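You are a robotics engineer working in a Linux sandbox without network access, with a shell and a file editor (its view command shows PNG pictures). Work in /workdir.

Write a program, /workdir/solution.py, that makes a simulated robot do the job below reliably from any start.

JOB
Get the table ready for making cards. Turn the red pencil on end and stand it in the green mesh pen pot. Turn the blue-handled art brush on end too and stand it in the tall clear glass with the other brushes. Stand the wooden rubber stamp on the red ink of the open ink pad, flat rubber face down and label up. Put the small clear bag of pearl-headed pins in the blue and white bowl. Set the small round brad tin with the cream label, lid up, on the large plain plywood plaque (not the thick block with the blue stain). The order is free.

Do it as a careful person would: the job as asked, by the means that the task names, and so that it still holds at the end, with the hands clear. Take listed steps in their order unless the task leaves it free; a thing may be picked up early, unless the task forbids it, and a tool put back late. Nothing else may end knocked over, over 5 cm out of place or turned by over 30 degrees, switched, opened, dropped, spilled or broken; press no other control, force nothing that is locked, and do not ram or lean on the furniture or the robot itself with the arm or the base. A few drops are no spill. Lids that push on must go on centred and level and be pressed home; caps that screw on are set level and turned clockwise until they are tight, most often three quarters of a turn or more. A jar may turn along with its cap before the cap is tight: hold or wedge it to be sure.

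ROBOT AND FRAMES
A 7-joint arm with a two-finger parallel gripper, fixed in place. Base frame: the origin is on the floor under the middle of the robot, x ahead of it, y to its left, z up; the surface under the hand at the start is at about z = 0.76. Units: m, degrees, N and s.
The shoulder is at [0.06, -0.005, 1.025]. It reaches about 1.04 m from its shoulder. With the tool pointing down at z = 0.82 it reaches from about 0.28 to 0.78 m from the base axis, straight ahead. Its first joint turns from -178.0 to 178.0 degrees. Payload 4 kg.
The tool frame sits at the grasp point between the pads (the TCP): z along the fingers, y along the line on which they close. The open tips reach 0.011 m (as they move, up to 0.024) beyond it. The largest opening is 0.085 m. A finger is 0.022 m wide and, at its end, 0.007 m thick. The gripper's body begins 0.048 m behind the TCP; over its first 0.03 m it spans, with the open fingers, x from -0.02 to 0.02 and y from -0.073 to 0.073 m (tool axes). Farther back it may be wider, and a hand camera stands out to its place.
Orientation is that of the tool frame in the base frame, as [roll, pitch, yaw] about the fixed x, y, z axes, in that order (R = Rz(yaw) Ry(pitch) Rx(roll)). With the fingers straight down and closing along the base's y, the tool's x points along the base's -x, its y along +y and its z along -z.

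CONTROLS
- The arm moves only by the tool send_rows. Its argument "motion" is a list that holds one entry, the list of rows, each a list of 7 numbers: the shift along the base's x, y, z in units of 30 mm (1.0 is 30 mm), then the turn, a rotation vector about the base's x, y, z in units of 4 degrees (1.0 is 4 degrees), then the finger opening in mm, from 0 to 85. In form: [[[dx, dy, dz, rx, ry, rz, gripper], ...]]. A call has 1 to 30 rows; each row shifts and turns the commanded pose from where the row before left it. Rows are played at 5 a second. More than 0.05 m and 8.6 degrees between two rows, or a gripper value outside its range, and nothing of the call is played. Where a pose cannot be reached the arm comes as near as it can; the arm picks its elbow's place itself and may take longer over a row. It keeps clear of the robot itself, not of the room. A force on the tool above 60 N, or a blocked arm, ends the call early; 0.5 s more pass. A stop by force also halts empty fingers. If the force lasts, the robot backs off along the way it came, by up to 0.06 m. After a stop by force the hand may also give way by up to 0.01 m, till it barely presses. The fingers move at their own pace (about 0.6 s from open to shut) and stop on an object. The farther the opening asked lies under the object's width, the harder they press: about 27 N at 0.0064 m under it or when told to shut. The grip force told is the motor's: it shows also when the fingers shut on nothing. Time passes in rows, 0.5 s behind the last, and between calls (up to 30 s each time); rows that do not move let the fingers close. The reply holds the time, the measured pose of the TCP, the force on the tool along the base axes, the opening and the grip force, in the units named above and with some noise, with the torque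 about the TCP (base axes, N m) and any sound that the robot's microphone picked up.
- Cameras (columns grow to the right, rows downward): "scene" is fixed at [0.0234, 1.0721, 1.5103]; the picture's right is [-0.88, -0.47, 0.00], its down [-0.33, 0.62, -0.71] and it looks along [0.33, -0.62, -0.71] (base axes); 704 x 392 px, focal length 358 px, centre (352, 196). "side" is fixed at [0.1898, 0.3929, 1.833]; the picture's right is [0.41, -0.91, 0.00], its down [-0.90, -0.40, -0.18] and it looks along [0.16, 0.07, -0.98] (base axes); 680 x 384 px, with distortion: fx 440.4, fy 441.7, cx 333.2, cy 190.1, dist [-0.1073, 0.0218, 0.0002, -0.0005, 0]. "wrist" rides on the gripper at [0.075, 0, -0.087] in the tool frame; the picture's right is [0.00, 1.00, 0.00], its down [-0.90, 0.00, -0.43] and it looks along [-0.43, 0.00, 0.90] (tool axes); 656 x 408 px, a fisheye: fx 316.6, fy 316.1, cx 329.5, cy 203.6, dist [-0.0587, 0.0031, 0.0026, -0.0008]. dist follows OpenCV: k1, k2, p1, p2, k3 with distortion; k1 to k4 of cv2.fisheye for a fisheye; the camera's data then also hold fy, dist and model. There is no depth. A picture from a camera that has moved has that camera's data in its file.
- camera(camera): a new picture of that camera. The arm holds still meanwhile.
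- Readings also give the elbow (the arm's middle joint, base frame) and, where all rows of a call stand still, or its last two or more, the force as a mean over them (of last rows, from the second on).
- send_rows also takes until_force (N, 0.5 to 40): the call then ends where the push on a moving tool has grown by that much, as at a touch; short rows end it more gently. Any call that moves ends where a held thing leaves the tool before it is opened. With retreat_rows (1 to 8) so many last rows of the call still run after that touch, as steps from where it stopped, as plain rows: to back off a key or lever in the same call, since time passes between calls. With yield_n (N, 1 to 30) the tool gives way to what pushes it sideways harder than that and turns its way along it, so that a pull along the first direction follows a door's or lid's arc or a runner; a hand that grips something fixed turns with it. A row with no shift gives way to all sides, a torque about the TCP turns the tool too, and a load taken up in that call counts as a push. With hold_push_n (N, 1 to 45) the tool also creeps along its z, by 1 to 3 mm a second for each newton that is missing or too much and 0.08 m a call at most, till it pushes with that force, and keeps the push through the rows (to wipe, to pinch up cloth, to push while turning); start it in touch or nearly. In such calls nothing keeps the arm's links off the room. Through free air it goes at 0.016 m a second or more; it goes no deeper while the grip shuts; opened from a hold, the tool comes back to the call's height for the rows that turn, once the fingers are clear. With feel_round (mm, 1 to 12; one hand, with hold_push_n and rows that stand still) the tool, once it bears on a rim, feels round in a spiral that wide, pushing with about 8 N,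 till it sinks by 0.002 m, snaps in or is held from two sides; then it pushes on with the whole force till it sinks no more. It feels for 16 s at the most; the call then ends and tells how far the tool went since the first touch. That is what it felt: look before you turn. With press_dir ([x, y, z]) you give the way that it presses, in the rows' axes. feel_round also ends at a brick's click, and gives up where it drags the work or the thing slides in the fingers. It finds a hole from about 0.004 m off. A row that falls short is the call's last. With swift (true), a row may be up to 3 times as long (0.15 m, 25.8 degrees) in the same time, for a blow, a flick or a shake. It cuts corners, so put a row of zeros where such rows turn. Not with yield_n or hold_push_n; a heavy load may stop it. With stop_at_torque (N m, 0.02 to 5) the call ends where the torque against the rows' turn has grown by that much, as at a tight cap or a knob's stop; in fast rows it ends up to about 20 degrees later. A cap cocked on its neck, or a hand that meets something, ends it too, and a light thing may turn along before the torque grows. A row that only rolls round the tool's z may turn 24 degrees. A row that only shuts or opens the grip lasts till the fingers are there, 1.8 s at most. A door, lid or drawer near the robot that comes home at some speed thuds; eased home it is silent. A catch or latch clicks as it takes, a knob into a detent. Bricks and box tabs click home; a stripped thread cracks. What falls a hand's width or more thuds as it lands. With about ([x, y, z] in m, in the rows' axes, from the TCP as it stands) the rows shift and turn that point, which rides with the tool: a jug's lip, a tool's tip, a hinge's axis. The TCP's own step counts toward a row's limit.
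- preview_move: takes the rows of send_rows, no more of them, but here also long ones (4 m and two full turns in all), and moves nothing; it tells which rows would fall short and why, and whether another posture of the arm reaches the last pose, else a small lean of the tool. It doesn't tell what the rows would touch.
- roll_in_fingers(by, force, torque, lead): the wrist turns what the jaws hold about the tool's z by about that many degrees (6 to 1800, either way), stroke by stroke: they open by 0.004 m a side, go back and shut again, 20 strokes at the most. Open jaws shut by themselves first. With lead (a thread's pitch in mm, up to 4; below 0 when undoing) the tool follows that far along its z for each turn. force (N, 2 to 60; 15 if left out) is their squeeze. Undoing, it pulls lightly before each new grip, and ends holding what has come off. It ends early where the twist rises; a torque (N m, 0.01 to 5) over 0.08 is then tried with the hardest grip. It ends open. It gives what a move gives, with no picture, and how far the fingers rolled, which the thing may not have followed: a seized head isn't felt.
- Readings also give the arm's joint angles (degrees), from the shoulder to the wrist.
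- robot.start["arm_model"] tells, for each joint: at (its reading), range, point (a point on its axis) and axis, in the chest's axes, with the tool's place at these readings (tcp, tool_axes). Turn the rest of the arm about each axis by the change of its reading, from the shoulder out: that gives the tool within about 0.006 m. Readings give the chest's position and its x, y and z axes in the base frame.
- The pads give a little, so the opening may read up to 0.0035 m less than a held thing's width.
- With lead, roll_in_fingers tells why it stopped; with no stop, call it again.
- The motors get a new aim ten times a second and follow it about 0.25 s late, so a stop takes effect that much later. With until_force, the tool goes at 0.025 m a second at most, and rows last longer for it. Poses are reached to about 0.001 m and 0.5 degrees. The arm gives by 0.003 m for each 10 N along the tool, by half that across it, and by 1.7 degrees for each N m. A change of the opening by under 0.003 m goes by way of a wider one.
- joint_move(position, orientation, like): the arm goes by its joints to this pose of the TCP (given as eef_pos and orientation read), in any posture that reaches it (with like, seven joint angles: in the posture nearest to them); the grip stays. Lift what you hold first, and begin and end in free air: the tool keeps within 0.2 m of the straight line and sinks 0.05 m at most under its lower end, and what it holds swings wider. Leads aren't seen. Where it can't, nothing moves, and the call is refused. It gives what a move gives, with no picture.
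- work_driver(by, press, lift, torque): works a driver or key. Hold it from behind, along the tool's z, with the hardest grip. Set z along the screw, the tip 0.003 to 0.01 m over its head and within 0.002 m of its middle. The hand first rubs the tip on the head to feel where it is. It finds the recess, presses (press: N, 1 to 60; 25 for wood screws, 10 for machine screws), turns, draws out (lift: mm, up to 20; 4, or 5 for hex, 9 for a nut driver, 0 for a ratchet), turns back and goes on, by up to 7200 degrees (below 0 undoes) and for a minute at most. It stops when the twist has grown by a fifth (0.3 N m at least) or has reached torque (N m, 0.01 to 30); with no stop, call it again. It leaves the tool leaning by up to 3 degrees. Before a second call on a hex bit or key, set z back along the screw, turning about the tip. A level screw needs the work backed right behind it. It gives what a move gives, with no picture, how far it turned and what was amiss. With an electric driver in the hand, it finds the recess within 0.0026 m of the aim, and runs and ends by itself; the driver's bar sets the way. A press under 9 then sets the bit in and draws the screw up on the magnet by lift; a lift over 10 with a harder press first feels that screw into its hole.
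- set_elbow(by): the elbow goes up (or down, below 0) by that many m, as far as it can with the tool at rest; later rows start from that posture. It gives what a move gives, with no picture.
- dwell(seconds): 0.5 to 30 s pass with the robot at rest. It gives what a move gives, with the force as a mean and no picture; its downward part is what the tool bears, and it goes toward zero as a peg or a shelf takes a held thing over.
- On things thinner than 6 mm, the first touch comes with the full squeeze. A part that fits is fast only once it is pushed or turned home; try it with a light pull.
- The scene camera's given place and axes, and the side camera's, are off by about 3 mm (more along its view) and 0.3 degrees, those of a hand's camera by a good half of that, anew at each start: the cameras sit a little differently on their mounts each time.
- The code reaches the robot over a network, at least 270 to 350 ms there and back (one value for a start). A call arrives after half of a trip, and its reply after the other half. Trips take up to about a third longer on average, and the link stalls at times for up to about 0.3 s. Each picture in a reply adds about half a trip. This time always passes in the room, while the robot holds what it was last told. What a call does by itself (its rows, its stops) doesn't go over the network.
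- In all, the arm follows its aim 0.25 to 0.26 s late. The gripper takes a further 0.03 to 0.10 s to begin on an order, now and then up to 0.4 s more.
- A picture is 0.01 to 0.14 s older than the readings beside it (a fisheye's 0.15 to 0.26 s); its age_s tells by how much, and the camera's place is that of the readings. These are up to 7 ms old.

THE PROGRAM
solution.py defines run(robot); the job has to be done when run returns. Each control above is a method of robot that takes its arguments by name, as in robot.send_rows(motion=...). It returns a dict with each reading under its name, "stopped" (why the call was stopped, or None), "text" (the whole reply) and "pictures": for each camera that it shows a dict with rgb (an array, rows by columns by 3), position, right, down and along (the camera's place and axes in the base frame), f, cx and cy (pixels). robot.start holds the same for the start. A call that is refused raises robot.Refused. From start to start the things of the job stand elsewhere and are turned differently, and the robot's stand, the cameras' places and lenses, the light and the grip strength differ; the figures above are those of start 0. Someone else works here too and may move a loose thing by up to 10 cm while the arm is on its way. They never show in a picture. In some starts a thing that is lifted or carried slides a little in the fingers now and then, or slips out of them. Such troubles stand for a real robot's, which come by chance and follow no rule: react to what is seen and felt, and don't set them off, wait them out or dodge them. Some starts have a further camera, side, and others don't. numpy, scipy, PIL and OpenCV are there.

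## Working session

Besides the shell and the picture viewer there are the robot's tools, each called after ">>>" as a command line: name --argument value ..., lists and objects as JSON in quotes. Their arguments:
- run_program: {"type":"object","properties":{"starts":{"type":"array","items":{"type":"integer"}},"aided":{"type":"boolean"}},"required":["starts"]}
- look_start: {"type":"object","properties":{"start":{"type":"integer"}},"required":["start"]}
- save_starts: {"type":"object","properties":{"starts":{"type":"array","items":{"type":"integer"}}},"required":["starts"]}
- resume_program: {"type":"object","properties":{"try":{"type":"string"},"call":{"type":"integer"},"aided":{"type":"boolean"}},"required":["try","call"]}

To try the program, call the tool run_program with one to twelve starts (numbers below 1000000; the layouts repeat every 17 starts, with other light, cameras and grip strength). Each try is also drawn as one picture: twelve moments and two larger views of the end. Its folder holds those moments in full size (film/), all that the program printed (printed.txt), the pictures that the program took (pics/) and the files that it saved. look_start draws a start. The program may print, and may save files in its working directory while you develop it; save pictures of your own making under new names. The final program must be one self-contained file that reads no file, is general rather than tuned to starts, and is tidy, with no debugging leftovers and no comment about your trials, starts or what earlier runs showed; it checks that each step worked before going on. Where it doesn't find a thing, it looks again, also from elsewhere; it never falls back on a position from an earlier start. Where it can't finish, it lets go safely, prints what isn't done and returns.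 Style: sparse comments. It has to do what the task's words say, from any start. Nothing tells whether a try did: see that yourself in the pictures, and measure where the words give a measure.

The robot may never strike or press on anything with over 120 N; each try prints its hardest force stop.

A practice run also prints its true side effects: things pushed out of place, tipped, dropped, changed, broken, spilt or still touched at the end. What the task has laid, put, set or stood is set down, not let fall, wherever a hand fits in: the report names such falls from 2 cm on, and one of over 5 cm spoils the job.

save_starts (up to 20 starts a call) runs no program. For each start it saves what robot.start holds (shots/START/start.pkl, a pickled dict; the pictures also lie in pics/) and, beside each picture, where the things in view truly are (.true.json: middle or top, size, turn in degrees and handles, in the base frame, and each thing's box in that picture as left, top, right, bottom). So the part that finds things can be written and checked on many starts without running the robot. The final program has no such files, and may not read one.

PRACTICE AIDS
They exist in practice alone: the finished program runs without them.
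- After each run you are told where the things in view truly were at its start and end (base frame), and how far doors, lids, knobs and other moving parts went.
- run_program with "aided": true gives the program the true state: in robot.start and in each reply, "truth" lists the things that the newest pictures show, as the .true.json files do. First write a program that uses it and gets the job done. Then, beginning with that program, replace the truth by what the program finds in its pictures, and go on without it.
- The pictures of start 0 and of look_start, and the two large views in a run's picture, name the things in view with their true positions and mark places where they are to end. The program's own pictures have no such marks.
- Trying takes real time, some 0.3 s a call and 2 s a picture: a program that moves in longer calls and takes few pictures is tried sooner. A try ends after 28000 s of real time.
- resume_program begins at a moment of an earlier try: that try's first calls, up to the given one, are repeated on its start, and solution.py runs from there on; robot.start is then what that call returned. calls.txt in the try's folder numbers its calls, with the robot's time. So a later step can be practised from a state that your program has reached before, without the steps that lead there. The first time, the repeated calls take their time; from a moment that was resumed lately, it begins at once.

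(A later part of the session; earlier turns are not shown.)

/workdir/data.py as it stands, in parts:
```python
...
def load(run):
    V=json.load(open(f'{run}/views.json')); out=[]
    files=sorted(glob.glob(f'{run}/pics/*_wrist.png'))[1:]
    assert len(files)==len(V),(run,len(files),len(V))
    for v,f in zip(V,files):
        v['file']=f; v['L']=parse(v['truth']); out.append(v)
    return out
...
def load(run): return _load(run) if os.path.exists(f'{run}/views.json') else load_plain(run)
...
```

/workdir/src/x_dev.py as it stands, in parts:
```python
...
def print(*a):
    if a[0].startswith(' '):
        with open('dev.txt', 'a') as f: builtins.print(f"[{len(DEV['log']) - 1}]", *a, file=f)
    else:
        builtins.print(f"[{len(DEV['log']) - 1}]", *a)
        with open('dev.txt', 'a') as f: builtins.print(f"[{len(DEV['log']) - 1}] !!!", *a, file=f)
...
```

```bash
cd /workdir; cat runs/027_start344/dev.txt | cut -c1-260 | tail -n +151; ls runs/027_start344; sed -n 1,5p runs/027_start344/calls.txt; grep -n "blocked\|body" runs/027_start344/calls.txt | head -5; wc -l runs/027_start344/calls.txt
```

```text
[116] !!! pencil: things have been moved
[117]      refresh pencil ([0.337, 0.195, 0.76, 76.199], 1.0, 1.0, 2.78, 1.4)
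[117]    grip pencil [  0.353   0.258   0.786 256.199  48.      0.   ] 1.77 787.4
[118]      refresh pencil ([0.335, 0.193, 0.76, 76.268], 1.0, 1.0, 2.68, 2.6)
[119]      refresh pencil ([0.335, 0.194, 0.76, 76.268], 1.0, 1.0, 2.6, 0.5)
[119]      feel: stopped in row 8: the force on the tool changed by as much as was asked; the commanded pose now lies on the row's line, as far along as the tool got [-0.0001 -0.0002  0.0124] [-0.3  0.2  0.8]
[120]      refresh pencil ([0.334, 0.192, 0.76, 76.534], 1.0, 1.0, 2.62, 1.7)
[120]      width pencil 0.0064 [-0.4 -0.4 -0.4] tilt 48.0
[120]    way [   0.503    0.312    0.917 -152.694  -36.289    0.2  ] 0.08 [ -64.  -11.  -94.  120.  -21.   18. -169.]
[121]      pencil slide 0.004 0.5 3.6 2.75
[121]      refresh pot ([0.488, 0.305, 0.76, 0.0], 1.0, 0.89, 0.97, 2.6)
[121] !!! DBG 3 [   0.474    0.298    1.048 -152.694  -42.       0.2  ] [   0.454    0.287    1.048 -152.4    -42.       0.3  ] [ -72.  -12. -101.  118.  -23.   18. -167.] ["rm can: row 2 (row 2: the arm would meet the robot's body; short by 0.01 m and 0.0 deg
[121] !!! DBG 3 [   0.474    0.298    1.048 -152.694  -42.       0.2  ] [   0.453    0.287    1.048 -152.4    -42.1      0.3  ] [ -72.  -12. -101.  118.  -23.   18. -167.] ["rm can: row 2 (row 2: the arm would meet the robot's body; short by 0.012 m and 0.0 de
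[121] !!! pencil: the arm fell short
[121] !!! pencil: a move was stopped (stopped in row 7: the arm was blocked (arm near the robot's body); the commanded pose is now the measured one)
[121]      feel: stopped in row 6: the force on the tool changed by as much as was asked; the commanded pose now lies on the row's line, as far along as the tool got [-0.0002  0.0004  0.0137] [0.2 0.  0.3]
[121]      landed pencil -0.0002969893900157672
[123]      refresh pot ([0.491, 0.305, 0.76, 0.0], 1.0, 1.0, 1.45, 3.0)
[123]      standing pencil 0.0 [[-0.016, -0.028, 0.004], [0.013, -0.042, 0.173]]
[126]      refresh pot ([0.491, 0.305, 0.76, 0.0], 1.0, 1.0, 1.34, 0.3)
[126]      standing pencil 0.0 [[-0.016, -0.028, 0.004], [0.013, -0.042, 0.173]]
[127]      refresh pencil ([0.331, 0.196, 0.76, 137.425], 1.0, 1.0, 2.74, 4.5)
[127]    grip pencil [  0.283   0.24    0.786 317.425  48.      0.   ] 0.28 876.3
[128]      refresh pencil ([0.331, 0.193, 0.76, 136.426], 1.0, 1.0, 2.49, 2.6)
[129]      refresh pencil ([0.33, 0.193, 0.76, 135.693], 1.0, 1.0, 2.39, 0.7)
[129]      feel: stopped in row 8: the force on the tool changed by as much as was asked; the commanded pose now lies on the row's line, as far along as the tool got [-0.0002 -0.0001  0.0124] [0.2 0.4 0.3]
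[130]      refresh pencil ([0.331, 0.192, 0.76, 135.293], 1.0, 1.0, 2.36, 0.9)
[130]      width pencil 0.0069 [-0.3  0.6 -0.2] tilt 48.1
[130]    way [   0.502    0.316    0.916 -136.683  -36.189    0.   ] 0.08 [-94. -54. -61. 120. -87.  90. -93.]
[131]      pencil slide 0.002 0.5 3.52 3.38
[131]      refresh pot ([0.487, 0.305, 0.76, 0.0], 1.0, 0.89, 1.07, 3.4)
[132]      pencil slide 0.002 0.0 3.57 3.25
[132]      refresh pot ([0.487, 0.305, 0.76, 0.0], 1.0, 0.52, 1.46, 0.4)
[133]      pencil slide 0.002 0.5 3.55 3.31
[133]      refresh pot ([0.487, 0.305, 0.76, 0.0], 1.0, 0.56, 1.52, 0.0)
[134]      refresh pot ([0.488, 0.306, 0.76, 0.0], 1.0, 0.89, 0.87, 0.9)
[134]      feel: stopped in row 9: the force on the tool changed by as much as was asked; the commanded pose now lies on the row's line, as far along as the tool got [0.0011 0.0001 0.0121] [ 0.3 -0.5  1.1]
[134]      landed pencil -0.0019319465256136814
[135]      refresh pot ([0.488, 0.305, 0.76, 0.0], 1.0, 0.89, 0.89, 0.3)
[137]      refresh pot ([0.49, 0.305, 0.76, 0.0], 1.0, 1.0, 1.34, 2.0)
[137]      standing pencil 0.45 [[0.026, 0.02, 0.004], [0.022, 0.022, 0.176]]
[139]      refresh glass ([0.515, 0.13, 0.76, 0.0], 1.0, 1.0, 0.64, 0.5)
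[139]      standing brush 0.0 [[-0.014, -0.014, 0.013], [-0.007, -0.032, 0.237]]
[142]      refresh glass ([0.515, 0.13, 0.76, 0.0], 1.0, 1.0, 0.65, 0.2)
[142]      standing brush 0.33 [[0.016, 0.01, 0.013], [-0.044, 0.007, 0.23]]
[144]      refresh bowl ([0.387, 0.697, 0.76, 0.0], 1.0, 1.0, 0.66, 0.5)
[144]      filled 0.44
[145]      refresh plaque ([0.236, 0.52, 0.76, 101.06], 1.0, 0.71, 0.75, 0.4)
[145]      refresh tin ([0.237, 0.52, 0.769, 0.0], 1.0, 1.0, 0.83, 0.2)
[145]      offsets tin [0.0361 0.0363]
[146]      refresh pad ([0.677, 0.278, 0.76, 92.738], 1.0, 1.0, 1.55, 0.3)
[146]      refresh stamp ([0.676, 0.276, 0.774, -87.841], 1.0, 1.0, 1.71, 0.3)
[146]      offsets stamp [0.0327 0.0176]
[146] !!! All five things are in their places.
calls.txt
dev.txt
film
film.png
pics
printed.txt
solution.py
views.json
1 0.4 s preview_move
2 3.7 s send_rows
3 4.0 s camera
4 4.6 s preview_move
5 6.8 s send_rows
557 runs/027_start344/calls.txt
```

```bash
cd /workdir; cat src/c_eyes.py
```

```text
# ---------------------------------------------------------------- what the things look like

def frame(x, y, z, step=0.008):
    corners = np.array([[x, y, z], [-x, y, z], [-x, -y, z], [x, -y, z], [x, y, z]])
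    return np.vstack([line(a, b, step)[:-1] for a, b in zip(corners[:-1], corners[1:])])


def strip(start, end, ys=(0,), step=0.008):
    return np.vstack([line([start, y, 0.004], [end, y, 0.004], step) for y in ys])


def rings(radii, z, count=32):
    return np.vstack([ring(radius, z, count) for radius in radii])


def beads(form, *which):
    return np.vstack([tumbled(PEARLS[i], form) + ring(0.003, 0, 5) for i in which])


def bag_cues(form):
    reds, gold, greys, blues = (beads(form, *which) for which in ((1, 2), (0,), (3, 4, 5), (6, 7, 8)))
    return [("spot", rings((0.012, 0.024), 0.008, 7), 0.12, 0.2), ("red", reds, 0.1, 0.3), ("wood", gold, 0.3, 0.65),
            ("spot", greys, 0.25, 0.5), ("spot", blues, 0.25, 0.45), ("red", greys, 0.2, 0.08),
            ("wood", greys, 0.3, 0.1), ("spot", ring(0.05, 0.004), 0.35, 0.18)]


def bag_edges(form):
    return [("spot", beads(form, *range(9)), ring(0.046, 0.004)), ("red", beads(form, 1, 2), beads(form, 0)),
            ("wood", beads(form, 0), beads(form, 1, 3))]


PEARLS = np.array([[0.1, -9.2, 5.3], [-13, -8.1, 5.2], [-25.1, 14.8, 12.9], [11.6, -12.3, 5.3], [23.1, -16.9, 4.9],
                   [27.6, -4.1, 5.4], [-23, 24.8, 29.6], [-7.2, 25.1, 31.4], [-16.1, 24.2, 14.2]]) / 1000

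# The turns to try, and the cues (map, points, poor mean, good mean). The first cue holds at any turn
# and only narrows the search.
TURNS = {"stamp": range(0, 180, 10), "stamp on its side": range(0, 360, 10), "stamp on its back": range(0, 180, 10),
         "stamp on its end": range(0, 360, 10), "pad": range(0, 360, 8), "plaque": range(0, 180, 8),
         "brush": range(0, 360, 2), "pencil": range(0, 360, 3), **dict.fromkeys(BAG_LIES, range(0, 360, 8))}
CROSSING = np.vstack([ring(0.002, 0.004, 4), ring(0.014, 0.004, 20)])
FLANK = sheet(0.056, 0.016, 0.032) - [0, 0.002, 0]
RUBBER = line([-0.027, 0.012, 0.03], [0.027, 0.012, 0.03], 0.003)
BUTT = sheet(0.026, 0.016, 0.062) - [0, 0.002, 0]
RUBBER_END = line([-0.012, 0.012, 0.06], [0.012, 0.012, 0.06], 0.002)
CUES = {
    "stamp": [("wood", ring(0.011, 0.028, 8), 0.3, 0.5),
              ("spot", sheet(0.036, 0.008, 0.028, 0.004), 0.2, 0.45),
              ("wood", frame(0.028, 0.013, 0.028), 0.5, 0.75),
              ("wood", frame(0.044, 0.029, 0.028), 0.55, 0.3),
              ("spot", frame(0.0235, 0.0105, 0.028, 0.004), 0.5, 0.3)],
    "stamp on its side": [("wood", ring(0.007, 0.032, 8), 0.3, 0.5),
                          ("wood", FLANK, 0.6, 0.85),
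                          ("red", RUBBER, 0.15, 0.45),
                          ("wood", frame(0.044, 0.027, 0.032), 0.55, 0.3),
                          ("line", FLANK, 0.15, 0.06)],
    "stamp on its end": [("wood", ring(0.006, 0.062, 8), 0.3, 0.5),
                         ("wood", BUTT, 0.6, 0.85),
                         ("red", RUBBER_END, 0.15, 0.45),
                         ("wood", frame(0.028, 0.026, 0.062), 0.55, 0.3),
                         ("line", BUTT, 0.15, 0.06)],
    "stamp on its back": [("red", ring(0.01, 0.028, 8), 0.3, 0.5),
                          ("red", sheet(0.05, 0.02, 0.028, 0.01), 0.5, 0.8),
                          ("red", frame(0.036, 0.021, 0.028), 0.3, 0.1),
                          ("wood", frame(0.0305, 0.0155, 0.0235), 0.05, 0.22)],
    "pad": [("red", ring(0.026, 0.014, 12), 0.1, 0.2),
            ("red", frame(0.045, 0.026, 0.014, 0.02), 0.45, 0.7),
            ("light", sheet(0.08, 0.04, 0.005, 0.04) + [0, 0.072, 0], 0.7, 0.56),
            ("red", frame(0.06, 0.041, 0.014), 0.4, 0.15),
            ("dark", frame(0.052, 0.033, 0.014), 0.25, 0.5)],
    "plaque": [("wood", rings((0.038, 0.052), 0.009, 8), 0.15, 0.25),
               ("wood", frame(0.055, 0.035, 0.009, 0.02), 0.45, 0.7),
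               ("wood", frame(0.067, 0.047, 0.009), 0.3, 0.1),
               ("line", frame(0.052, 0.033, 0.009), 0.16, 0.08)],
    "tin": [("label", ring(0.019, 0.022, 8), 0.15, 0.3),
            ("label", rings((0.012, 0.02, 0.026), 0.022, 12), 0.25, 0.55),
            ("wood", ring(0.02, 0.022, 16), 0.4, 0.1),
            ("line", ring(0.02, 0.022), 0.07, 0.03),
            ("print", rings((0.003, 0.008, 0.013), 0.022, 12), 0.04, 0.11),
            ("red", rings((0.003, 0.01), 0.022, 8), 0.25, 0.1),
            ("spot", ring(0.0315, 0.022), 0.04, 0.14)],
    **{form: bag_cues(form) for form in BAG_LIES},
    "bowl": [("rim", ring(0.064, 0.06, 16), 0.1, 0.2),
             ("rim", ring(0.064, 0.06, 64), 0.14, 0.28),
             ("rim", rings((0.04, 0.05, 0.057), 0.06), 0.1, 0.04),
             ("dark", ring(0.055, 0.06), 0.6, 0.3)],
    "pot": [("green", ring(0.039, 0.098, 12), 0.2, 0.3),
            ("green", ring(0.039, 0.098, 48), 0.22, 0.42),
            ("green", ring(0.047, 0.098), 0.55, 0.35),
            ("green", rings((0.015, 0.03), 0.006, 12), 0.3, 0.6)],
    "glass": [("line", ring(0.0313, 0.15, 16), 0.15, 0.3),
              ("line", ring(0.0313, 0.15, 64), 0.25, 0.48),
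              ("line", rings((0.026, 0.037), 0.15), 0.36, 0.22),
              ("green", ring(0.0313, 0.15), 0.25, 0.1),
              ("red", np.vstack([rings((0.008, 0.016, 0.022), z, 16) for z in (0.08, 0.11, 0.14)]), -0.06, 0.06)],
    "brush": [("blue", CROSSING, 0.06, 0.12),
              ("blue", strip(-0.03, 0.048, (-0.002, 0.002), 0.015), 0.3, 0.55),
              ("blue", strip(-0.104, -0.035, (-0.0015, 0, 0.0015), 0.015), 0.05, 0.25),
              ("blue", strip(-0.1, 0.05, (-0.011, 0.011)), 0.3, 0.12),
              ("blue", strip(0.06, 0.11), 0.4, 0.15),
              ("wood", strip(0.088, 0.102, step=0.003), 0.05, 0.35)],
    "pencil": [("red", CROSSING, 0.06, 0.12),
               ("red", strip(-0.058, 0.068, (-0.002, 0.002), 0.02), 0.3, 0.5),
               ("red", strip(0.005, 0.068, (-0.003, 0, 0.003), 0.015), 0.08, 0.25),
               ("red", strip(-0.058, -0.005, (-0.003, 0, 0.003), 0.015), 0.08, 0.25),
               ("red", strip(-0.06, 0.07, (-0.01, 0.01)), 0.3, 0.12),
               ("red", strip(0.082, 0.1, step=0.003), 0.2, 0.06),
               ("red", strip(-0.073, -0.067, step=0.002), 0.4, 0.15),
               ("red", strip(-0.084, -0.079, step=0.002), 0.03, 0.2),
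               ("red", strip(-0.11, -0.094, step=0.003), 0.3, 0.1)]}

# Edges (map, points on the thing, points just off it) give the exact place.
EDGES = {
    "stamp": [("wood", frame(0.03, 0.015, 0.028, 0.003), frame(0.0325, 0.0175, 0.028, 0.003)),
              ("spot", frame(0.0185, 0.0045, 0.028, 0.001), frame(0.0225, 0.008, 0.028, 0.001))],
    "stamp on its side": [("wood", frame(0.03, 0.0108, 0.032, 0.003) - [0, 0.0022, 0],
                           frame(0.0325, 0.0133, 0.032, 0.003) - [0, 0.0022, 0]),
                          ("red", RUBBER, RUBBER - [0, 0.005, 0])],
    "stamp on its end": [("wood", frame(0.0148, 0.0105, 0.062, 0.002) - [0, 0.0022, 0],
                          frame(0.0173, 0.013, 0.062, 0.002) - [0, 0.0022, 0]),
                         ("red", RUBBER_END, RUBBER_END - [0, 0.005, 0])],
    "stamp on its back": [("red", frame(0.0278, 0.0128, 0.028, 0.003), frame(0.0305, 0.0155, 0.028, 0.003)),
                          ("wood", frame(0.0305, 0.0155, 0.0235, 0.003), frame(0.034, 0.019, 0.0235, 0.003))],
    "pad": [("red", frame(0.05, 0.031, 0.014, 0.004), frame(0.0535, 0.0345, 0.014, 0.004)),
            ("dark", frame(0.0515, 0.0325, 0.014, 0.004), frame(0.0555, 0.0365, 0.014, 0.004))],
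    "plaque": [("wood", frame(0.0588, 0.0388, 0.009, 0.004), frame(0.0615, 0.0415, 0.009, 0.004))],
    "tin": [(kind, ring(0.0267, 0.022, 64), ring(0.0295, 0.022, 64)) for kind in ("light", "cream")],
    **{form: bag_edges(form) for form in BAG_LIES},
    "bowl": [("blue line", ring(0.064, 0.06, 96), ring(0.061, 0.06, 96))],
    "pot": [("green", ring(0.039, 0.096, 64), ring(0.0425, 0.096, 64)),
            ("line", ring(0.039, 0.096, 64), rings((0.035, 0.043), 0.096))],
    "glass": [("line", ring(0.0313, 0.15, 96), rings((0.0283, 0.0343), 0.15, 48))],
    "brush": [("blue", strip(-0.105, 0.05, (-0.002, 0, 0.002), 0.004),
               strip(-0.105, 0.05, (-0.006, -0.004, 0.004, 0.006))),
              ("blue", strip(0.047, 0.052, step=0.001), strip(0.054, 0.059, step=0.001)),
              ("wood", strip(0.085, 0.09, step=0.001), strip(0.078, 0.083, step=0.001))],
    "pencil": [("red", strip(-0.06, 0.07, (-0.003, 0, 0.003), 0.004),
                strip(-0.06, 0.07, (-0.007, -0.005, 0.005, 0.007))),
               ("red", strip(-0.061, -0.056, step=0.001), strip(-0.069, -0.064, step=0.001)),
               ("red", strip(0.066, 0.071, step=0.001), strip(0.074, 0.079, step=0.001))]}
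SHARP = {"stamp": 0.7, "stamp on its side": 1.1, "stamp on its end": 1.25, "stamp on its back": 0.8, "pad": 0.6,
         "plaque": 0.3, "tin": 0.35, "bowl": 0.22, "pot": 0.55, "glass": 0.3, "brush": 1.2, "pencil": 1.6,
         **dict.fromkeys(BAG_LIES, 1.7)}

# A rod's paint: its colour, the maps for its thin end and for its body, and where it begins and ends.
PAINT = {"brush": ("blue", "rim", "deep blue", -0.108, 0.053), "pencil": ("red", "red", "red", -0.062, 0.072)}
SEAT = {"pad": (0.05, 0.033), "plaque": (0.058, 0.038), "bowl": (0.035, 0.035)}
FOUND = 0.3


def frames_of(spots):
    """The frames of things that lie level at the spots [x, y, z, yaw]."""
    return spots[:, :3], spin(spots[:, 3])


def grid(low, high, step):
    x, y = np.meshgrid(np.arange(low[0], high[0], step), np.arange(low[1], high[1], step))
    return np.column_stack([x.ravel(), y.ravel(), np.full(x.size, TABLE), np.zeros(x.size)])


def disc(radius, step):
    points = grid((-radius, -radius), (radius + 0.001, radius + 0.001), step)[:, :3] - TABLE * UP
    return points[np.linalg.norm(points, axis=1) <= radius]


def cue_value(views, cue, frames, unseen=0.5):
    kind, points, poor, good = cue
    mean, share = read(views, kind, points, frames)
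    trust = ramp(share, 0.05, 0.3)
    return trust * (0.02 + 0.98 * ramp(mean, poor, good)) + (1 - trust) * unseen


def sharpness(views, edges, frames):
    total = 0.0
    for kind, on, off in edges:
        (inside, share), (outside, other) = read(views, kind, on, frames), read(views, kind, off, frames)
        total = total + (inside - outside) * ramp(np.minimum(share, other), 0.05, 0.15)
    return total


def fitted(views, form, start, expected=False):
    """The thing near `start`, where its edges lie best on the pictures; less is asked where it is expected."""
    spot, turn = start, np.degrees(1 / np.linalg.norm(SHAPE[form][:, :2], axis=1).max())
    moves = np.array(list(product((0, -1, 1), (0, -1, 1), (0,), (0, -turn, turn) if form in TURNS else (0,))))
    for step in (0.003, 0.0015, 0.0007, 0.0003):
        for _ in range(3):
            spots = spot + step * moves
            sharp = sharpness(views, EDGES[form], frames_of(spots))
            spot = spots[np.argmax(sharp)]
            if np.argmax(sharp) == 0:
                break
    frames = frames_of(spot[None])
    values = np.sort([cue_value(views, cue, frames)[0] for cue in CUES[form][1:]])
    if expected and np.linalg.norm((spot - start)[:2]) < 0.006 and form.split()[0] in PLACE:
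        values = values[1:]
    score = np.prod(values) * ramp(sharp.max() / SHARP[form], 0.5, 1)
    seen = read(views, *EDGES[form][0][:2], frames)[1][0]
    return Thing(form, spot[:3], spot[3], score, seen, sharp.max())


def merit(match):
    return np.sqrt(match.score * match.seen) * match.sharp / SHARP[match.form]


def search(views, form, spots, hint=None):
    """The best match for a thing that lies about one of the spots, or None; less is asked of it at the hint."""
    first, *others = CUES[form]
    turns = np.array(TURNS.get(form, [0]))
    spots = np.repeat(spots[cue_value(views, first, frames_of(spots), unseen=0.0) > 0.1], len(turns), axis=0)
    spots[:, 3], values = np.resize(turns, len(spots)), np.ones(len(spots))
    for cue in others:
        if len(spots):
            values = values * cue_value(views, cue, frames_of(spots))
            spots, values = spots[values > 0.025], values[values > 0.025]
    matches = []
    if hint is not None:
        match = fitted(views, form, hint.spot(), expected=True)
        matches.append(replace(match, score=min(1, (3 if match.apart(hint) < 0.01 else 1) * match.score)))
    if len(spots):
        values = np.sqrt(values) * sharpness(views, EDGES[form], frames_of(spots))
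    while len(spots) and len(matches) < 5:
        start = spots[np.argmax(values)]
        matches.append(fitted(views, form, start))
        apart = (np.linalg.norm(spots[:, :2] - start[:2], axis=1) > 0.012) | (np.abs(wrap(spots[:, 3] - start[3])) > 30)
        spots, values = spots[apart], values[apart]
    return max((match for match in matches if match.score > FOUND), key=merit, default=None)


def brushes_in(views, glass):
    """Points along the brushes that stand in the glass, from its foot, found by their heads of bristles."""
    spots = grid(glass.at - 0.06, glass.at + 0.06, 0.0015)
    head = line([0, 0, 0.214], [0, 0, 0.226], 0.003)
    reads = [read([view], "wood", head, frames_of(spots)) for view in views]
    values = np.min([np.where(share > 0.5, mean, 0.6) for mean, share in reads], axis=0)
    values = values * (np.sum([share > 0.5 for _, share in reads], axis=0) > 1)
    places, brushes = spots[:, :3] - glass.at, []
    while values.max() > 0.35:
        top = places[np.argmax(values)]
        group = (np.linalg.norm(places - top, axis=1) < 0.008) & (values > 0)
        top = np.average(places[group], axis=0, weights=values[group])
        crossing = top * min(0.85, 0.027 / np.linalg.norm(top)) + 0.15 * UP
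        slope = (top + 0.22 * UP - crossing) / 0.07
        brushes.append(line(crossing - 0.137 * slope, crossing + 0.09 * slope))
        values[group] = 0
    print('     heads', [b[-5].round(3).tolist() for b in brushes])  # dev
    return np.vstack(brushes + [np.zeros((0, 3))])


def standing_rod(views, name, holder):
    """How clearly two of the views show the rod standing in the holder, and points along it from the holder's foot."""
    inner, mouth = (0.02, 0.028) if holder.name == "glass" else (0.034, 0.036)
    feet, crossings = np.swapaxes(list(product(disc(inner, 0.006), disc(mouth, 0.003))), 0, 1)
    feet = feet + FLOOR[holder.name] * UP
    along = unit(crossings + HEIGHT[holder.name] * UP - feet)
    across = unit(np.cross(along, [1, 0, 0]))
    frames = holder.at + feet, np.stack([along, across, np.cross(along, across)], -1)
    start, end = (0.09, 0.16) if name == "brush" else (0.06, 0.145)
    core = line([start, 0, 0], [end, 0, 0], 0.008)
    flanks = np.vstack([core[::2] + offset for offset in np.roll(ring(0.01, 0, 6), 1, axis=1)])
    values = np.sort([sharpness([view], [(PAINT[name][0], core, flanks)], frames) for view in views], axis=0)[-2:][0]
    best = np.argmax(values)
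    return values[best], line(feet[best], feet[best] + LENGTH[name] * along[best])


def regripped(view, hold):
    """The hold on a rod as the picture shows it, if it has clearly slid along itself or swung between the pads."""
    _, thin, thick, start, end = PAINT[hold.name]
    paint = np.array([[start, 0, 0.005 if hold.name == "brush" else 0.008], [end, 0, 0.008]])
    thin, thick = (cv2.dilate(view.maps[kind], np.ones((1, 11))) for kind in (thin, thick))
    pixels = view.project(to_base(view.pose, hold.place(line(*paint))))
    full = np.percentile(cv2.remap(thick, pixels[None], None, cv2.INTER_LINEAR), 75)
    spread = view.of_hand(thin=thin, thick=ramp(thick, 0.55 * full, 0.8 * full + 0.01))
    steps = np.outer(np.arange(0.001, 0.012, 0.001), [1, 0, 0])
    edges = [("thin", paint[0] + steps, paint[0] - steps), ("thick", paint[1] - steps, paint[1] + steps),
             ("thick", line(*paint), np.vstack([paint[0] - 3 * steps, paint[1] + steps]))]
    if hold.name == "pencil":
        eraser = line([-0.085, 0, 0.008], [-0.078, 0, 0.008], 0.001)
        edges.append(("thin", eraser, np.vstack([eraser + [0.011, 0, 0], eraser - [0.012, 0, 0]])))
    body, along = hold.place(SHAPE[hold.name]), hold.matrix[:, 0]
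    pivot = body[np.argmin(np.linalg.norm(body - 0.015 * UP, axis=1))]
    slides, swings = np.array(list(product(np.linspace(-0.04, 0.04, 81), np.linspace(-30, 30, 121)))).T
    turns = Rotation.from_euler("y", swings, degrees=True).as_matrix()
    places = pivot + np.einsum("nij,nj->ni", turns, hold.at - pivot + slides[:, None] * along)
    frames = to_base(view.pose, places), axes(view.pose) @ turns @ hold.matrix
    values = sharpness([spread], edges, frames) - 8 * np.abs(slides) - 0.01 * np.abs(swings)
    best = np.argmax(values)
    print('    ', hold.name, 'slide', slides[best].round(4), swings[best], values[best].round(2), values[len(values) // 2].round(2))  # dev
    clear = values[best] > 1.5 and (abs(slides[best]) > 0.006 or abs(swings[best]) > 4.5)
    return replace(hold, at=places[best], matrix=turns[best] @ hold.matrix) if clear else hold


def finger_outline(grown):
    """Points of the tool frame along those edges of the open fingers that the camera sees against the table."""
    inner, side, tip = 0.0422 - grown, 0.0096 + grown, 0.0099 + grown
    edges = np.vstack([line([-side, inner, -0.02], [-side, inner, 0.004], 0.003),
                       line([-0.007, inner, tip], [0.008, inner, tip], 0.002),
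                       line([side, 0.044, tip], [side, 0.049, tip], 0.0007)])
    return np.vstack([edges, edges * [1, -1, 1]])


def camera_error(views):
    """How far the camera sits off its stated place (tool frame), from where it sees the open fingers."""
    view = views[0].of_hand(light=np.mean([view.maps["light"] for view in views], axis=0))
    error, moves = np.zeros(3), np.array(list(product(range(-5, 6), repeat=3)))
    for step, band in ((0.0016, 0.0016), (0.0005, 0.0005), (0.00015, 0.0005)):
        errors = error + step * moves
        frames = to_base(view.pose, -errors), np.tile(axes(view.pose), (len(errors), 1, 1))
        contrast = sharpness([view], [("light", finger_outline(band), finger_outline(-band))], frames)
        error = errors[np.argmax(contrast)]
    print('     camera', (1000 * error).round(1), contrast.max().round(2))  # dev
    return error * (contrast.max() > 0.15)


class Eyes:
    """Takes pictures with the hand camera and keeps track of where the things are."""

    def __init__(self, robot, pilot):
        self.robot, self.pilot = robot, pilot
        self.things = {}
        self.dropped = set()
        self.error = np.zeros(3)
        self.unfit = None

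    def look(self):
        reply = self.robot.camera(camera="wrist")
        dev_log(self, reply)  # dev
        return View(reply["pictures"]["wrist"], self.pilot.pose, self.pilot.width, self.error)

    def calibrate(self, views):
        self.error = camera_error(views)
        for view in views:
            view.position += axes(view.pose) @ self.error

    def seated(self, name, spots):
        """Raises the spots on the pad, on the plaque and in the bowl to the height at which a thing rests there."""
        for seat, half in SEAT.items():
            if name in PLACE and seat in self.things:
                on = (np.abs(self.things[seat].local(spots[:, :3])[:, :2]) < half).all(1)
                spots[on, 2] = TABLE + FLOOR[seat]
        return spots

    def uncovered(self, name, views):
        """The views without what is hidden by a thing that has been set on this one."""
        for load, seat in PLACE.items():
            if seat == name and load in self.things and name in self.things and self.things[load].at[2] > TABLE + 0.004:
                views = [view.behind(self.things[load].points()) for view in views]
        return views

    def keep(self, found):
        known = self.things.get(found.name)
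        if known:
            period = 180 if found.form in ("stamp", "stamp on its back", "plaque") else 360
            found.yaw = known.yaw + (found.form in TURNS) * wrap(found.yaw - known.yaw, period)
            found.contents = known.contents
        elif found.name == "glass":
            found.contents = CROWN
        self.things[found.name] = found

    def best_match(self, name, views, spots, known=None, anew=True):
        """The best match for a thing; one that has had a fall is also looked for in the other ways that it may lie."""
        views, spots = self.uncovered(name, views), self.seated(name, spots)
        forms = [known.form if known else name]
        if anew and name in self.dropped:
            forms = [form for form in SHAPE if form.startswith(name)]
        matches = [search(views, form, spots, known if known and known.form == form else None) for form in forms]
        return max(filter(None, matches), key=merit, default=None)

    def find(self, name, views, far):
        """Looks for a thing all over the table up to x = far, and tells whether it was found."""
        spots = grid((0.1, -0.5), (far, 1.0), 0.003)
        found = self.best_match(name, views, spots[np.linalg.norm(spots[:, :2] - SHOULDER[:2], axis=1) < 0.98])
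        print('     find', name, found and (found.form, found.spot().round(3).tolist(), round(float(found.score), 2), round(float(found.seen), 2), round(float(found.sharp), 2)))  # dev
        if found:
            self.keep(found)
        return found is not None

    def locate(self, name, views, anew=False):
        """The thing as the views show it near its last known place; at a new place it has to be in full sight."""
        known, reach = self.things[name], 0.22 if anew and name in self.dropped else 0.13
        found = self.best_match(name, views, grid(known.at - reach, known.at + reach, 0.003), known, anew)
        if found and (np.linalg.norm((found.at - known.at)[:2]) < 0.012 or found.score > 0.5 and found.seen > 0.7):
            return found
        return None

    def refresh(self, name, views, anew=False):
        """Notes where the thing is now; returns how far that is from its last known place, or None if unseen."""
        known, found = self.things[name], self.locate(name, views, anew)
        print('     refresh', found.form if found else name, found and (found.spot().round(3).tolist(), round(float(found.score), 2), round(float(found.seen), 2), round(float(found.sharp), 2), round(1000 * float(np.linalg.norm(found.at - known.at)), 1)))  # dev
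        if found is None:
            return None
        self.keep(found)
        return found.apart(known) if found.form == known.form else np.inf

    def tall(self, but):
        return Obstacles(thing for name, thing in self.things.items() if name != but and HEIGHT[name] > 0.05)

    def hidden(self, name, view):
        thing = self.things[name]
        return (read([view], *EDGES[thing.form][0][:2], frames_of(thing.spot()[None]))[1][0] < 0.35
                or self.tall(name).gaps(line(thing.at + 0.03 * UP, view.position)).min() < 0)

    def watch(self, view, *but):
        """Notes the other things nearby that the view shows at a new place, and tells whether there were any."""
        moved = False
        for name, known in list(self.things.items()):
            if name not in but and np.linalg.norm(known.at - view.position) < 0.5:
                found = self.locate(name, [view])
                way = found.at - known.at if found else np.zeros(3)
                if np.linalg.norm(way) > 0.03 and np.linalg.norm(np.cross(way, unit(known.at - view.position))) > 0.012:
                    print('     watch', name, known.at.round(3), found.at.round(3))  # dev
                    self.keep(found)
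                    moved = True
        return moved

    def chart(self, views):
        """Notes where there is no bare table to lay a thing on, leaving aside the known things."""
        spots = grid((0.0, -0.6), (1.1, 1.1), 0.01)
        plain, share = read(views, "plain", sheet(0.008, 0.008, 0, 0.008), frames_of(spots))
        known = cKDTree(np.vstack([thing.points()[:, :2] for thing in self.things.values()] + [SHOULDER[:2]]))
        self.unfit = cKDTree(spots[(plain * share < 0.55) & (known.query(spots[:, :2])[0] > 0.025), :2])

    def bare(self, thing):
        return self.unfit.query(thing.points()[:, :2])[0].min() > 0.015

    def shows_inside(self, name, views):
        """Whether the views show a rod standing in its holder, or the bag lying in the bowl."""
        target = self.things[PLACE[name]]
        if name in LENGTH:
            clearness, body = standing_rod(views, name, target)
            print('     standing', name, round(float(clearness), 2), body[[0, -1]].round(3).tolist())  # dev
            if clearness > 0.15:
                self.things.pop(name, None)
                target.contents = np.vstack([target.contents, body])
            return clearness > 0.15
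        filled = read(views, "spot", rings((0.006, 0.016, 0.026), 0.032), frames_of(target.spot()[None]))[0][0]
        print('     filled', round(float(filled), 2))  # dev
        return filled > 0.12

    def rests_on(self, name):
        """Whether the stamp is wholly on the ink, or the tin well on the plaque."""
        offsets = np.abs(self.things[PLACE[name]].local(self.things[name].place(SHAPE[name]))[:, :2]).max(0)
        print('     offsets', name, offsets.round(4))  # dev
        limits = (0.05, 0.031) if name == "stamp" else (0.064, 0.048)
        return self.things[name].form == name and (offsets < limits).all()
```

```bash
cd /workdir; cat src/x_dev.py; grep -h "body" runs/02[2-7]*/dev.txt | cut -c1-250 | sort | uniq -c | sort -rn | head -40
```

```text
import json, sys, builtins
np.set_printoptions(suppress=True, linewidth=200)
DEV = dict(log=[])
NAMES = {"rubber stamp": "stamp", "ink pad": "pad", "round brad tin": "tin", "plywood plaque": "plaque", "bag of pearl pins": "bag",
         "cereal bowl": "bowl", "art brush": "brush", "tall glass": "glass", "pencil": "pencil", "pen pot": "pot"}
def print(*a):
    if a[0].startswith(' '):
        with open('dev.txt', 'a') as f: builtins.print(f"[{len(DEV['log']) - 1}]", *a, file=f)
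    else:
        builtins.print(f"[{len(DEV['log']) - 1}]", *a)
        with open('dev.txt', 'a') as f: builtins.print(f"[{len(DEV['log']) - 1}] !!!", *a, file=f)
def dev_start(job): DEV['job'] = job
def dev_log(eyes, r):
    job = DEV['job']; h = job.hold; pic = r['pictures']['wrist']; pilot = eyes.pilot
    for t in r.get('truth', []):
        if h and NAMES.get(t['name']) == h.name and 'centre' in t:
            d = to_tool(pilot.pose, np.array(t['centre'])) - h.place(np.array([0, 0, HEIGHT[h.name] / 2]))
            if .006 < np.linalg.norm(d) < .06 and not (h.name == 'brush' and np.linalg.norm(d) > .02): print('     TRUE SLIDE', h.name, d.round(4), t['tilt'], pilot.width)
    tag = '/'.join(sys._getframe(i).f_code.co_name for i in (3, 4, 5))
    DEV['log'].append(dict(pose=pilot.pose.tolist(), width=pilot.width, time=pilot.time, truth=r.get('truth', []), tag=tag,
        hold=h and dict(name=h.name, form=h.form, at=h.at.tolist(), matrix=h.matrix.tolist()), things={n: t.spot().tolist() for n, t in eyes.things.items()},
        pic={k: np.array(v).tolist() for k, v in pic.items() if k != 'rgb'}))
    json.dump(DEV['log'], open('views.json', 'w'))
      1 [98] !!! pencil: a move was stopped (stopped in row 2: the arm was blocked (arm near the robot's body); the commanded pose is now the measured one)
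      1 [94] !!! pencil: a move was stopped (stopped in row 2: the arm was blocked (arm near the robot's body); the commanded pose is now the measured one)
      1 [85] !!! pencil: a move was stopped (stopped in row 2: the arm was blocked (arm near the robot's body); the commanded pose is now the measured one)
      1 [81] !!! pencil: a move was stopped (stopped in row 2: the arm was blocked (arm near the robot's body); the commanded pose is now the measured one)
      1 [77] !!! pencil: a move was stopped (stopped in row 2: the arm was blocked (arm near the robot's body); the commanded pose is now the measured one)
      1 [67] !!! pencil: a move was stopped (stopped in row 2: the arm was blocked (arm near the robot's body); the commanded pose is now the measured one)
      1 [63] !!! pencil: a move was stopped (stopped in row 2: the arm was blocked (arm near the robot's body); the commanded pose is now the measured one)
      1 [59] !!! pencil: a move was stopped (stopped in row 2: the arm was blocked (arm near the robot's body); the commanded pose is now the measured one)
      1 [53] !!! DBG 4 [   0.435    0.38     1.047 -142.75   -41.8     -0.3  ] [   0.407    0.358    1.046 -142.7    -41.5     -0.5  ] [ -71.  -12. -108.  116.  -27.   20. -162.] ["rm can: row 2 (row 2: the arm would meet the robot's body; short by 0.011 m a
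      1 [53] !!! DBG 3 [   0.435    0.38     1.047 -142.75   -41.8     -0.3  ] [   0.408    0.358    1.046 -142.7    -41.5     -0.5  ] [ -71.  -12. -108.  116.  -27.   20. -162.] ["rm can: row 1 (row 1: the arm would meet the robot's body; short by 0.01 m an
      1 [52] !!! DBG 19 [   0.417    0.349    1.045 -144.558  -42.3      0.3  ] [   0.4      0.332    1.044 -144.4    -42.1      0.5  ] [ -59.  -10.  -98.  120.  -17.   17. -173.] ["rm can: row 19 (row 19: the arm would meet the robot's body; short by 0.023 
      1 [51] !!! DBG 19 [   0.405    0.359    1.047 -142.751  -41.7      0.1  ] [   0.396    0.35     1.051 -142.6    -41.6      0.1  ] [ -61.  -11. -100.  118.  -21.   20. -169.] ["rm can: row 19 (row 19: the arm would meet the robot's body; short by 0.015 
      1 [50] !!! DBG 19 [   0.419    0.351    1.047 -144.501  -42.      -0.   ] [   0.408    0.34     1.046 -144.2    -42.      -0.1  ] [ -67.  -10. -104.  119.  -21.   18. -168.] ["rm can: row 19 (row 19: the arm would meet the robot's body; short by 0.017 
      1 [40] !!! DBG 27 [   0.556    0.057    1.133 -113.777  -35.1     -0.2  ] [ 0.362  0.105  1.132  8.8   16.9   -0.3  ] [-34. -16. -40. 102. -11.  73.   4.] ["rm can: row 1 (row 1: the arm would meet the robot's body; short by 0.004 m and 6.0 degrees)"]
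      1 [121] !!! pencil: a move was stopped (stopped in row 7: the arm was blocked (arm near the robot's body); the commanded pose is now the measured one)
      1 [121] !!! DBG 3 [   0.474    0.298    1.048 -152.694  -42.       0.2  ] [   0.454    0.287    1.048 -152.4    -42.       0.3  ] [ -72.  -12. -101.  118.  -23.   18. -167.] ["rm can: row 2 (row 2: the arm would meet the robot's body; short by 0.01 m a
      1 [121] !!! DBG 3 [   0.474    0.298    1.048 -152.694  -42.       0.2  ] [   0.453    0.287    1.048 -152.4    -42.1      0.3  ] [ -72.  -12. -101.  118.  -23.   18. -167.] ["rm can: row 2 (row 2: the arm would meet the robot's body; short by 0.012 m 
```

```bash
cd /workdir; python3 - <<'E'
import json, numpy as np
np.set_printoptions(suppress=True, linewidth=200, precision=3)
L=json.load(open('runs/027_start344/views.json'))
for i in list(range(52,68))+list(range(86,106))+list(range(119,124)):
    print(i, np.array(L[i]['pose']), round(L[i]['time'],1), L[i]['tag'])
E
awk '$2>430 && $2<470' runs/027_start344/calls.txt
```

```text
52 [  0.399   0.196   1.095 -28.9    39.2    -0.3  ] 422.8 look/look_from/inspect
53 [ 0.387  0.092  1.095 15.8   39.4    0.4  ] 426.5 look/look_from/inspect
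54 [  0.4     0.196   1.095 -29.     39.5    -0.2  ] 430.0 look/look_from/inspect
55 [ 0.451  0.013  1.095 61.3   39.6   -0.2  ] 435.0 look/look_from/inspect
56 [ 0.442  0.271  0.992 35.3   20.7   -0.1  ] 447.2 look/look_from/inspect
57 [ 0.362  0.328  0.986 -9.7   46.1    0.6  ] 451.9 look/look_from/inspect
58 [ 0.443  0.27   0.992 35.5   20.7   -0.3  ] 457.1 look/look_from/inspect
59 [ 0.362  0.325  0.985 -9.6   46.1    0.   ] 461.7 look/look_from/inspect
60 [ 0.443  0.268  0.992 35.2   20.9    0.   ] 468.2 look/look_from/inspect
61 [  0.363   0.328   0.986 -10.     45.8     0.3  ] 472.8 look/look_from/inspect
62 [ 0.44   0.271  0.992 35.6   20.8   -0.2  ] 477.9 look/look_from/inspect
63 [ 0.363  0.326  0.985 -9.4   46.2    0.   ] 482.6 look/look_from/inspect
64 [ 0.442  0.271  0.993 35.1   20.9    0.   ] 489.0 look/look_from/inspect
65 [ 0.363  0.326  0.985 -9.7   46.     0.2  ] 493.7 look/look_from/inspect
66 [ 0.442  0.27   0.992 35.5   20.4   -0.1  ] 499.0 look/look_from/inspect
67 [ 0.362  0.327  0.986 -9.9   46.5    0.   ] 503.7 look/look_from/inspect
86 [ 0.442  0.271  0.992 35.3   20.7   -0.1  ] 601.3 look/look_from/inspect
87 [  0.365   0.327   0.987 -10.2    46.1     0.4  ] 605.9 look/look_from/inspect
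88 [ 0.442  0.27   0.991 35.5   20.9   -0.2  ] 611.1 look/look_from/inspect
89 [ 0.362  0.326  0.986 -9.6   46.     0.   ] 615.8 look/look_from/inspect
90 [ 0.375  0.223  1.054 35.    40.2    0.2  ] 620.3 look/look_from/inspect
91 [ 0.442  0.271  0.993 34.8   21.     0.4  ] 631.8 look/look_from/inspect
92 [ 0.362  0.326  0.986 -9.8   45.8   -0.2  ] 636.5 look/look_from/inspect
93 [ 0.443  0.271  0.992 35.4   20.9    0.1  ] 641.8 look/look_from/inspect
94 [ 0.363  0.327  0.985 -9.8   46.    -0.1  ] 646.5 look/look_from/inspect
95 [ 0.442  0.27   0.991 35.1   20.9    0.   ] 653.1 look/look_from/inspect
96 [  0.363   0.326   0.986 -10.1    46.      0.4  ] 657.7 look/look_from/inspect
97 [ 0.443  0.27   0.993 35.6   20.6   -0.1  ] 662.9 look/look_from/inspect
98 [ 0.362  0.328  0.985 -9.5   46.3   -0.1  ] 667.6 look/look_from/inspect
99 [ 0.442  0.271  0.991 35.2   20.7    0.1  ] 674.0 look/look_from/inspect
100 [ 0.362  0.326  0.988 -9.5   46.2   -0.5  ] 678.7 look/look_from/inspect
101 [ 0.444  0.27   0.992 35.1   20.6    0.2  ] 684.0 look/look_from/inspect
102 [ 0.363  0.327  0.985 -9.5   46.2    0.1  ] 688.9 look/look_from/inspect
103 [ 0.374  0.223  1.056 35.3   39.9    0.1  ] 693.4 look/look_from/inspect
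104 [ 0.348  0.261  0.943 42.2   20.1   -0.1  ] 704.6 look/look_from/inspect
105 [ 0.374  0.203  0.863 78.1   47.8    0.2  ] 710.9 look/take/bring
119 [   0.354    0.265    0.805 -103.3     47.9     -0.1  ] 799.0 look/take/bring
120 [   0.351    0.255    0.785 -104.3     48.1      0.6  ] 805.0 look/take/bring
121 [   0.442    0.28     1.047 -152.5    -42.1      0.3  ] 818.6 look/aligned/stand
122 [ 0.44   0.272  0.994 35.7   20.9   -0.2  ] 853.5 look/look_from/inspect
123 [ 0.356  0.326  0.985 -9.8   46.3    0.3  ] 857.5 look/look_from/inspect
217 430.3 s camera
218 431.2 s preview_move
219 435.0 s send_rows
220 435.2 s camera
221 436.2 s preview_move
222 439.5 s send_rows
223 439.8 s preview_move
224 442.4 s send_rows
225 446.2 s joint_move
226 447.2 s send_rows
227 447.5 s camera
228 448.8 s preview_move
229 451.9 s send_rows
230 452.2 s camera
231 454.1 s preview_move
232 457.1 s send_rows
233 457.4 s camera
234 458.8 s preview_move
235 461.7 s send_rows
236 462.0 s camera
237 463.5 s preview_move
238 464.6 s send_rows
239 465.2 s preview_move
240 468.2 s send_rows
241 468.4 s camera
242 469.9 s preview_move
```

```bash
cd /workdir; python3 - <<'E'
import pickle,glob
import numpy as np
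f=sorted(glob.glob('shots/*/start.pkl'))[0]
s=pickle.load(open(f,'rb'))
print(f); print({k:v for k,v in s.items() if k not in('pictures','text')})
E
cat mock.py | head -120
```

```text
shots/0/start.pkl
{'stopped': None, 'time_s': 0.0, 'eef_pos': [0.4262, 0.1723, 1.1253], 'orientation': [-180.0, 0.0, 180.0], 'ft_force': [-0.4, -0.3, 0.8], 'moment': [-0.03, 0.03, 0.0], 'grip_width': 0.0852, 'grasp_force': 0.1, 'joint angles': [-2.6, 16.0, -38.5, 76.8, 9.9, 90.6, 145.3], 'elbow': [0.1697, -0.0099, 1.4293], 'chest position': [-0.0001, -0.0, 1.0248], 'chest axes': [[1.0, -0.0002, 0.0], [0.0002, 1.0, 0.0], [0.0, 0.0, 1.0]], 'arm_model': {'at': [-2.59, 15.96, -38.45, 76.77, 9.85, 90.59, 145.32], 'range': [[-175.0, 175.0], [-126.0, 126.0], [-175.0, 175.0], [2.0, 145.0], [-175.0, 175.0], [-117.0, 117.0], [-175.0, 175.0]], 'point': [[0.06, 0.0, -0.1284], [0.0598, -0.0054, 0.0], [0.1173, -0.0144, 0.2023], [0.1715, -0.0118, 0.4056], [0.3393, 0.1119, 0.4089], [0.4264, 0.1723, 0.41], [0.4263, 0.1724, 0.2425]], 'axis': [[0.0, 0.0, 1.0], [0.0452, 0.999, 0.0], [-0.2747, 0.0124, -0.9614], [-0.5618, 0.8094, 0.171], [-0.8225, -0.5687, -0.0103], [-0.5688, 0.8225, -0.0001], [-0.0001, 0.0, 1.0]], 'slides': [False, False, False, False, False, False, False], 'tcp': [0.4263, 0.1724, 0.1005], 'tool_axes': [[-1.0, 0.0003, -0.0001], [0.0003, 1.0, 0.0], [0.0001, 0.0, -1.0]]}}
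import os,sys,time,pickle,traceback,io,contextlib
import numpy as np
from layouts import layout
src=''.join(open('src/'+f).read() for f in ['a_geometry.py','b_view.py','c_things.py','c_eyes.py','d_pilot.py','e_plan.py','f_job.py'])+'\nimport sys\ndef dev_start(job): job.pilot.robot.job=job\n'
open('/tmp/mocksol.py','w').write(src); sys.path.insert(0,'/tmp'); import mocksol as S
from mocksol import *
np.set_printoptions(suppress=True,precision=3,linewidth=200)
def world(s):
    rng=np.random.default_rng(s); L=layout(s)
    W={n:Thing(n,np.array([v[0],v[1],TABLE]),v[2]) for n,v in L.items()}
    edge=W['tin'].at[0]-.415
    if s>=17:
        for n in W:
            if n=='tin': continue
            for k in range(200):
                t=replace(W[n],at=W[n].at+np.r_[rng.uniform(-.06,.06,2),0],yaw=rng.uniform(-180,180))
                o=cKDTree(np.vstack([W[m].points() for m in W if m!=n])[:,:2])
                if o.query(t.points()[:,:2])[0].min()>.02 and t.at[0]>edge+.02 and np.linalg.norm(t.at[:2]-SHOULDER[:2])<(.91 if n=='bowl' else .86): W[n]=t;break
    W['glass'].contents=np.vstack([line(a,b) for a,b in (([.009,.002,.014],[.031,.01,.238]),([.006,.008,.014],[.021,.025,.238]),([-.012,-.007,.014],[-.015,.037,.234]))])@spin(W['glass'].yaw).T
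    return W,edge
class MView:
    def __init__(s,pose): s.pose=pose; s.position=to_base(pose,CAMERA[None])[0]
    def behind(s,p): return s
class MEyes(S.Eyes):
    def look(s): s.robot.pics+=1; return MView(s.pilot.pose)
    def get(s,n):
        r=s.robot
        if n not in r.W or r.rng.random()<r.blind: return None
        return replace(r.W[n],at=r.W[n].at+np.r_[r.rng.normal(0,.001,2),0],contents=np.zeros((0,3)))
    def find(s,n,v,far):
        t=s.get(n)
        if t: s.keep(t)
        return t is not None
    def locate(s,n,v,anew=False):
        t=s.get(n); return t if t and np.abs(t.at-s.things[n].at).max()<.13 else None
    def calibrate(s,v): pass
    def chart(s,v): s.unfit=1
    def bare(s,t):
        p=t.points(); return p[:,0].min()>s.robot.edge+.02 and p[:,0].max()<s.robot.edge+.4 and p[:,1].min()>-.2 and p[:,1].max()<.8
    def hidden(s,n,v): return False
    def rests_on(s,n): return n in s.robot.placed
    def shows_inside(s,n,v):
        ok=n in s.robot.placed
        if ok and n in LENGTH: s.things.pop(n,None)
        return ok
S.Eyes=MEyes
S.regripped=lambda view,hold: hold
S.brushes_in=lambda views,glass: CUR[0].W['glass'].contents
CUR=[None]
TROUBLE=float(os.environ.get('TROUBLE',0)); GW=[0]; FALL=int(os.environ.get('FALL',0))
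class Robot:
    class Refused(Exception): pass
    def __init__(s,k):
        s.start=pickle.load(open(f'shots/{k%17}/start.pkl','rb')); s.W,s.edge=world(k); s.arm=Arm(s.start); s.q=np.radians(s.start['joint angles']); s.w=OPEN
        s.rng=np.random.default_rng(k); s.blind=TROUBLE*.08; s.placed=set(); s.held=None; s.events=[]; s.least=1; CUR[0]=s
        s.pics=0;s.t=0;s.calls=0;s.jumps=0;s.prev=0
        p,R,_,_=s.arm.forward(s.q[None]); s.p,s.R=p[0],R[0]
    def reply(s,stopped=None,ok=True):
        s.calls+=1;s.t+=.8
        return dict(text='' if ok else 'out of reach',eef_pos=s.p.copy(),orientation=Rotation.from_matrix(s.R).as_euler('xyz',degrees=True),grip_width=s.w,ft_force=[0,0,0],stopped=stopped,**{'joint angles':np.degrees(s.q)})
    def track(s,rows):
        p,R,q=s.p,s.R,s.q
        for r in rows:
            r=np.array(r); n=int(max(1,np.linalg.norm(r[:3])/1.7,np.linalg.norm(r[3:6])/2.2)+.99)
            for i in range(n):
                p2=p+r[:3]*.03/n; R2=Rotation.from_rotvec(r[3:6]*4/n,degrees=True).as_matrix()@R
                q2,room=s.arm.solve(pose_of(p2,R2)[None],q[None],6)
                if room[0]==-1: q2,room=s.arm.solve(pose_of(p2,R2)[None],q2,15)
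                if room[0]==-1: return p,R,q,False
                p,R,q=p2,R2,q2[0]
        return p,R,q,True
    def preview_move(s,motion):
        assert len(motion[0])<=30; s.t+=.3; s.prev+=1
        return dict(text='ok' if s.track(motion[0])[3] else 'would fall short')
    def send_rows(s,motion,until_force=None):
        rows=motion[0]; stopped=None; assert len(rows)<=30
        assert all(np.linalg.norm(r[:3])<1.67 and np.linalg.norm(r[3:6])<2.15 for r in rows),rows
        if until_force and np.linalg.norm(rows[0][:3])*.03<.00125 and len(rows)>4: rows=rows[:len(rows)//3]; stopped='the force on the tool changed'
        s.p,s.R,s.q,ok=s.track(rows); s.t+=.2*len(rows)
        w=rows[-1][6]/1000; pose=pose_of(s.p,s.R)
        if w==0 and s.w>0 and not s.held:
            s.w=0
            for n in PLACE:
                if n in s.W and np.linalg.norm(s.W[n].points()-s.p,axis=1).min()<.03:
                    s.w=GW[0]; s.held=Hold.taking(s.W.pop(n),pose,s.w); s.placed.discard(n); break
        elif w>0 or not s.held: s.w=w
        moving=np.abs(np.array(rows)[:,:3]).sum()>1
        slip=s.held and moving and (s.rng.random()<TROUBLE*.06 or FALL and s.held.name=='stamp' and not s.events)
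        if s.held and (w>0 or slip):
            h=s.held
            if h.form in ROLLED and h.frame(pose)[1][2,2]<.6: h=h.rolled(); s.events.append('rolled')
            p,M=h.frame(pose); n=h.name; form=h.form; s.held=None; T=s.W[PLACE[n]]
            if not slip and n in('stamp','tin') and (M[2,2]<.98 or p[2]>TABLE+.03): s.events.append(f'BAD RELEASE {p} {M[2]}')
            if slip and n=='bag': form=s.rng.choice(list(BAG_LIES)); s.events.append(str(form))
            if slip and n=='stamp': form=s.rng.choice(['stamp',*ROLLED]); M=spin(s.rng.uniform(0,360)); s.events.append(str(form))
            if slip: s.w=0; stopped='the held thing left'; s.events.append('slip '+n)
            inside=np.linalg.norm((p-T.at)[:2])<.04
            if inside and form not in ROLLED: s.placed.add(n)
            if not (inside and n in LENGTH): s.W[n]=Thing(str(form),np.r_[p[:2],TABLE+inside*FLOOR[T.name]],bearing(M[:,0]))
        if moving and s.rng.random()<TROUBLE*.03:
            n=min(s.W,key=lambda n:np.linalg.norm(s.W[n].at-s.p))
            if n not in s.placed and not any(PLACE[m]==n for m in s.placed):
                t=replace(s.W[n],at=s.W[n].at+.07*level(s.rng.uniform(0,360)))
                o=cKDTree(np.vstack([s.W[m].points() for m in s.W if m!=n])[:,:2])
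                if o.query(t.points()[:,:2])[0].min()>.02 and t.at[0]>s.edge+.02: s.W[n]=t; s.events.append('move '+n)
        return s.reply(stopped,ok)
    def joint_move(s,position,orientation,like):
        R=Rotation.from_euler('xyz',orientation,degrees=True).as_matrix(); q,room=s.arm.solve(pose_of(position,R)[None],np.radians(like)[None])
        if room[0]==-1: raise s.Refused('no')
        s.p,s.R,s.q=np.array(position),R,q[0]; s.t+=4; s.jumps+=1; return s.reply()
    def camera(s,camera): pass
take=S.Job.take
def tk(self,name,grip): GW[0]=grip.width; take(self,name,grip)
S.Job.take=tk
def one(k,verbose=False):
    r=Robot(k); out=io.StringIO(); t0=time.time()
    with contextlib.redirect_stdout(sys.stdout if verbose else out):
        try: S.run(r)
        except Exception: print('CRASH',traceback.format_exc().replace('\n',' / '))
    o=out.getvalue().splitlines()
```

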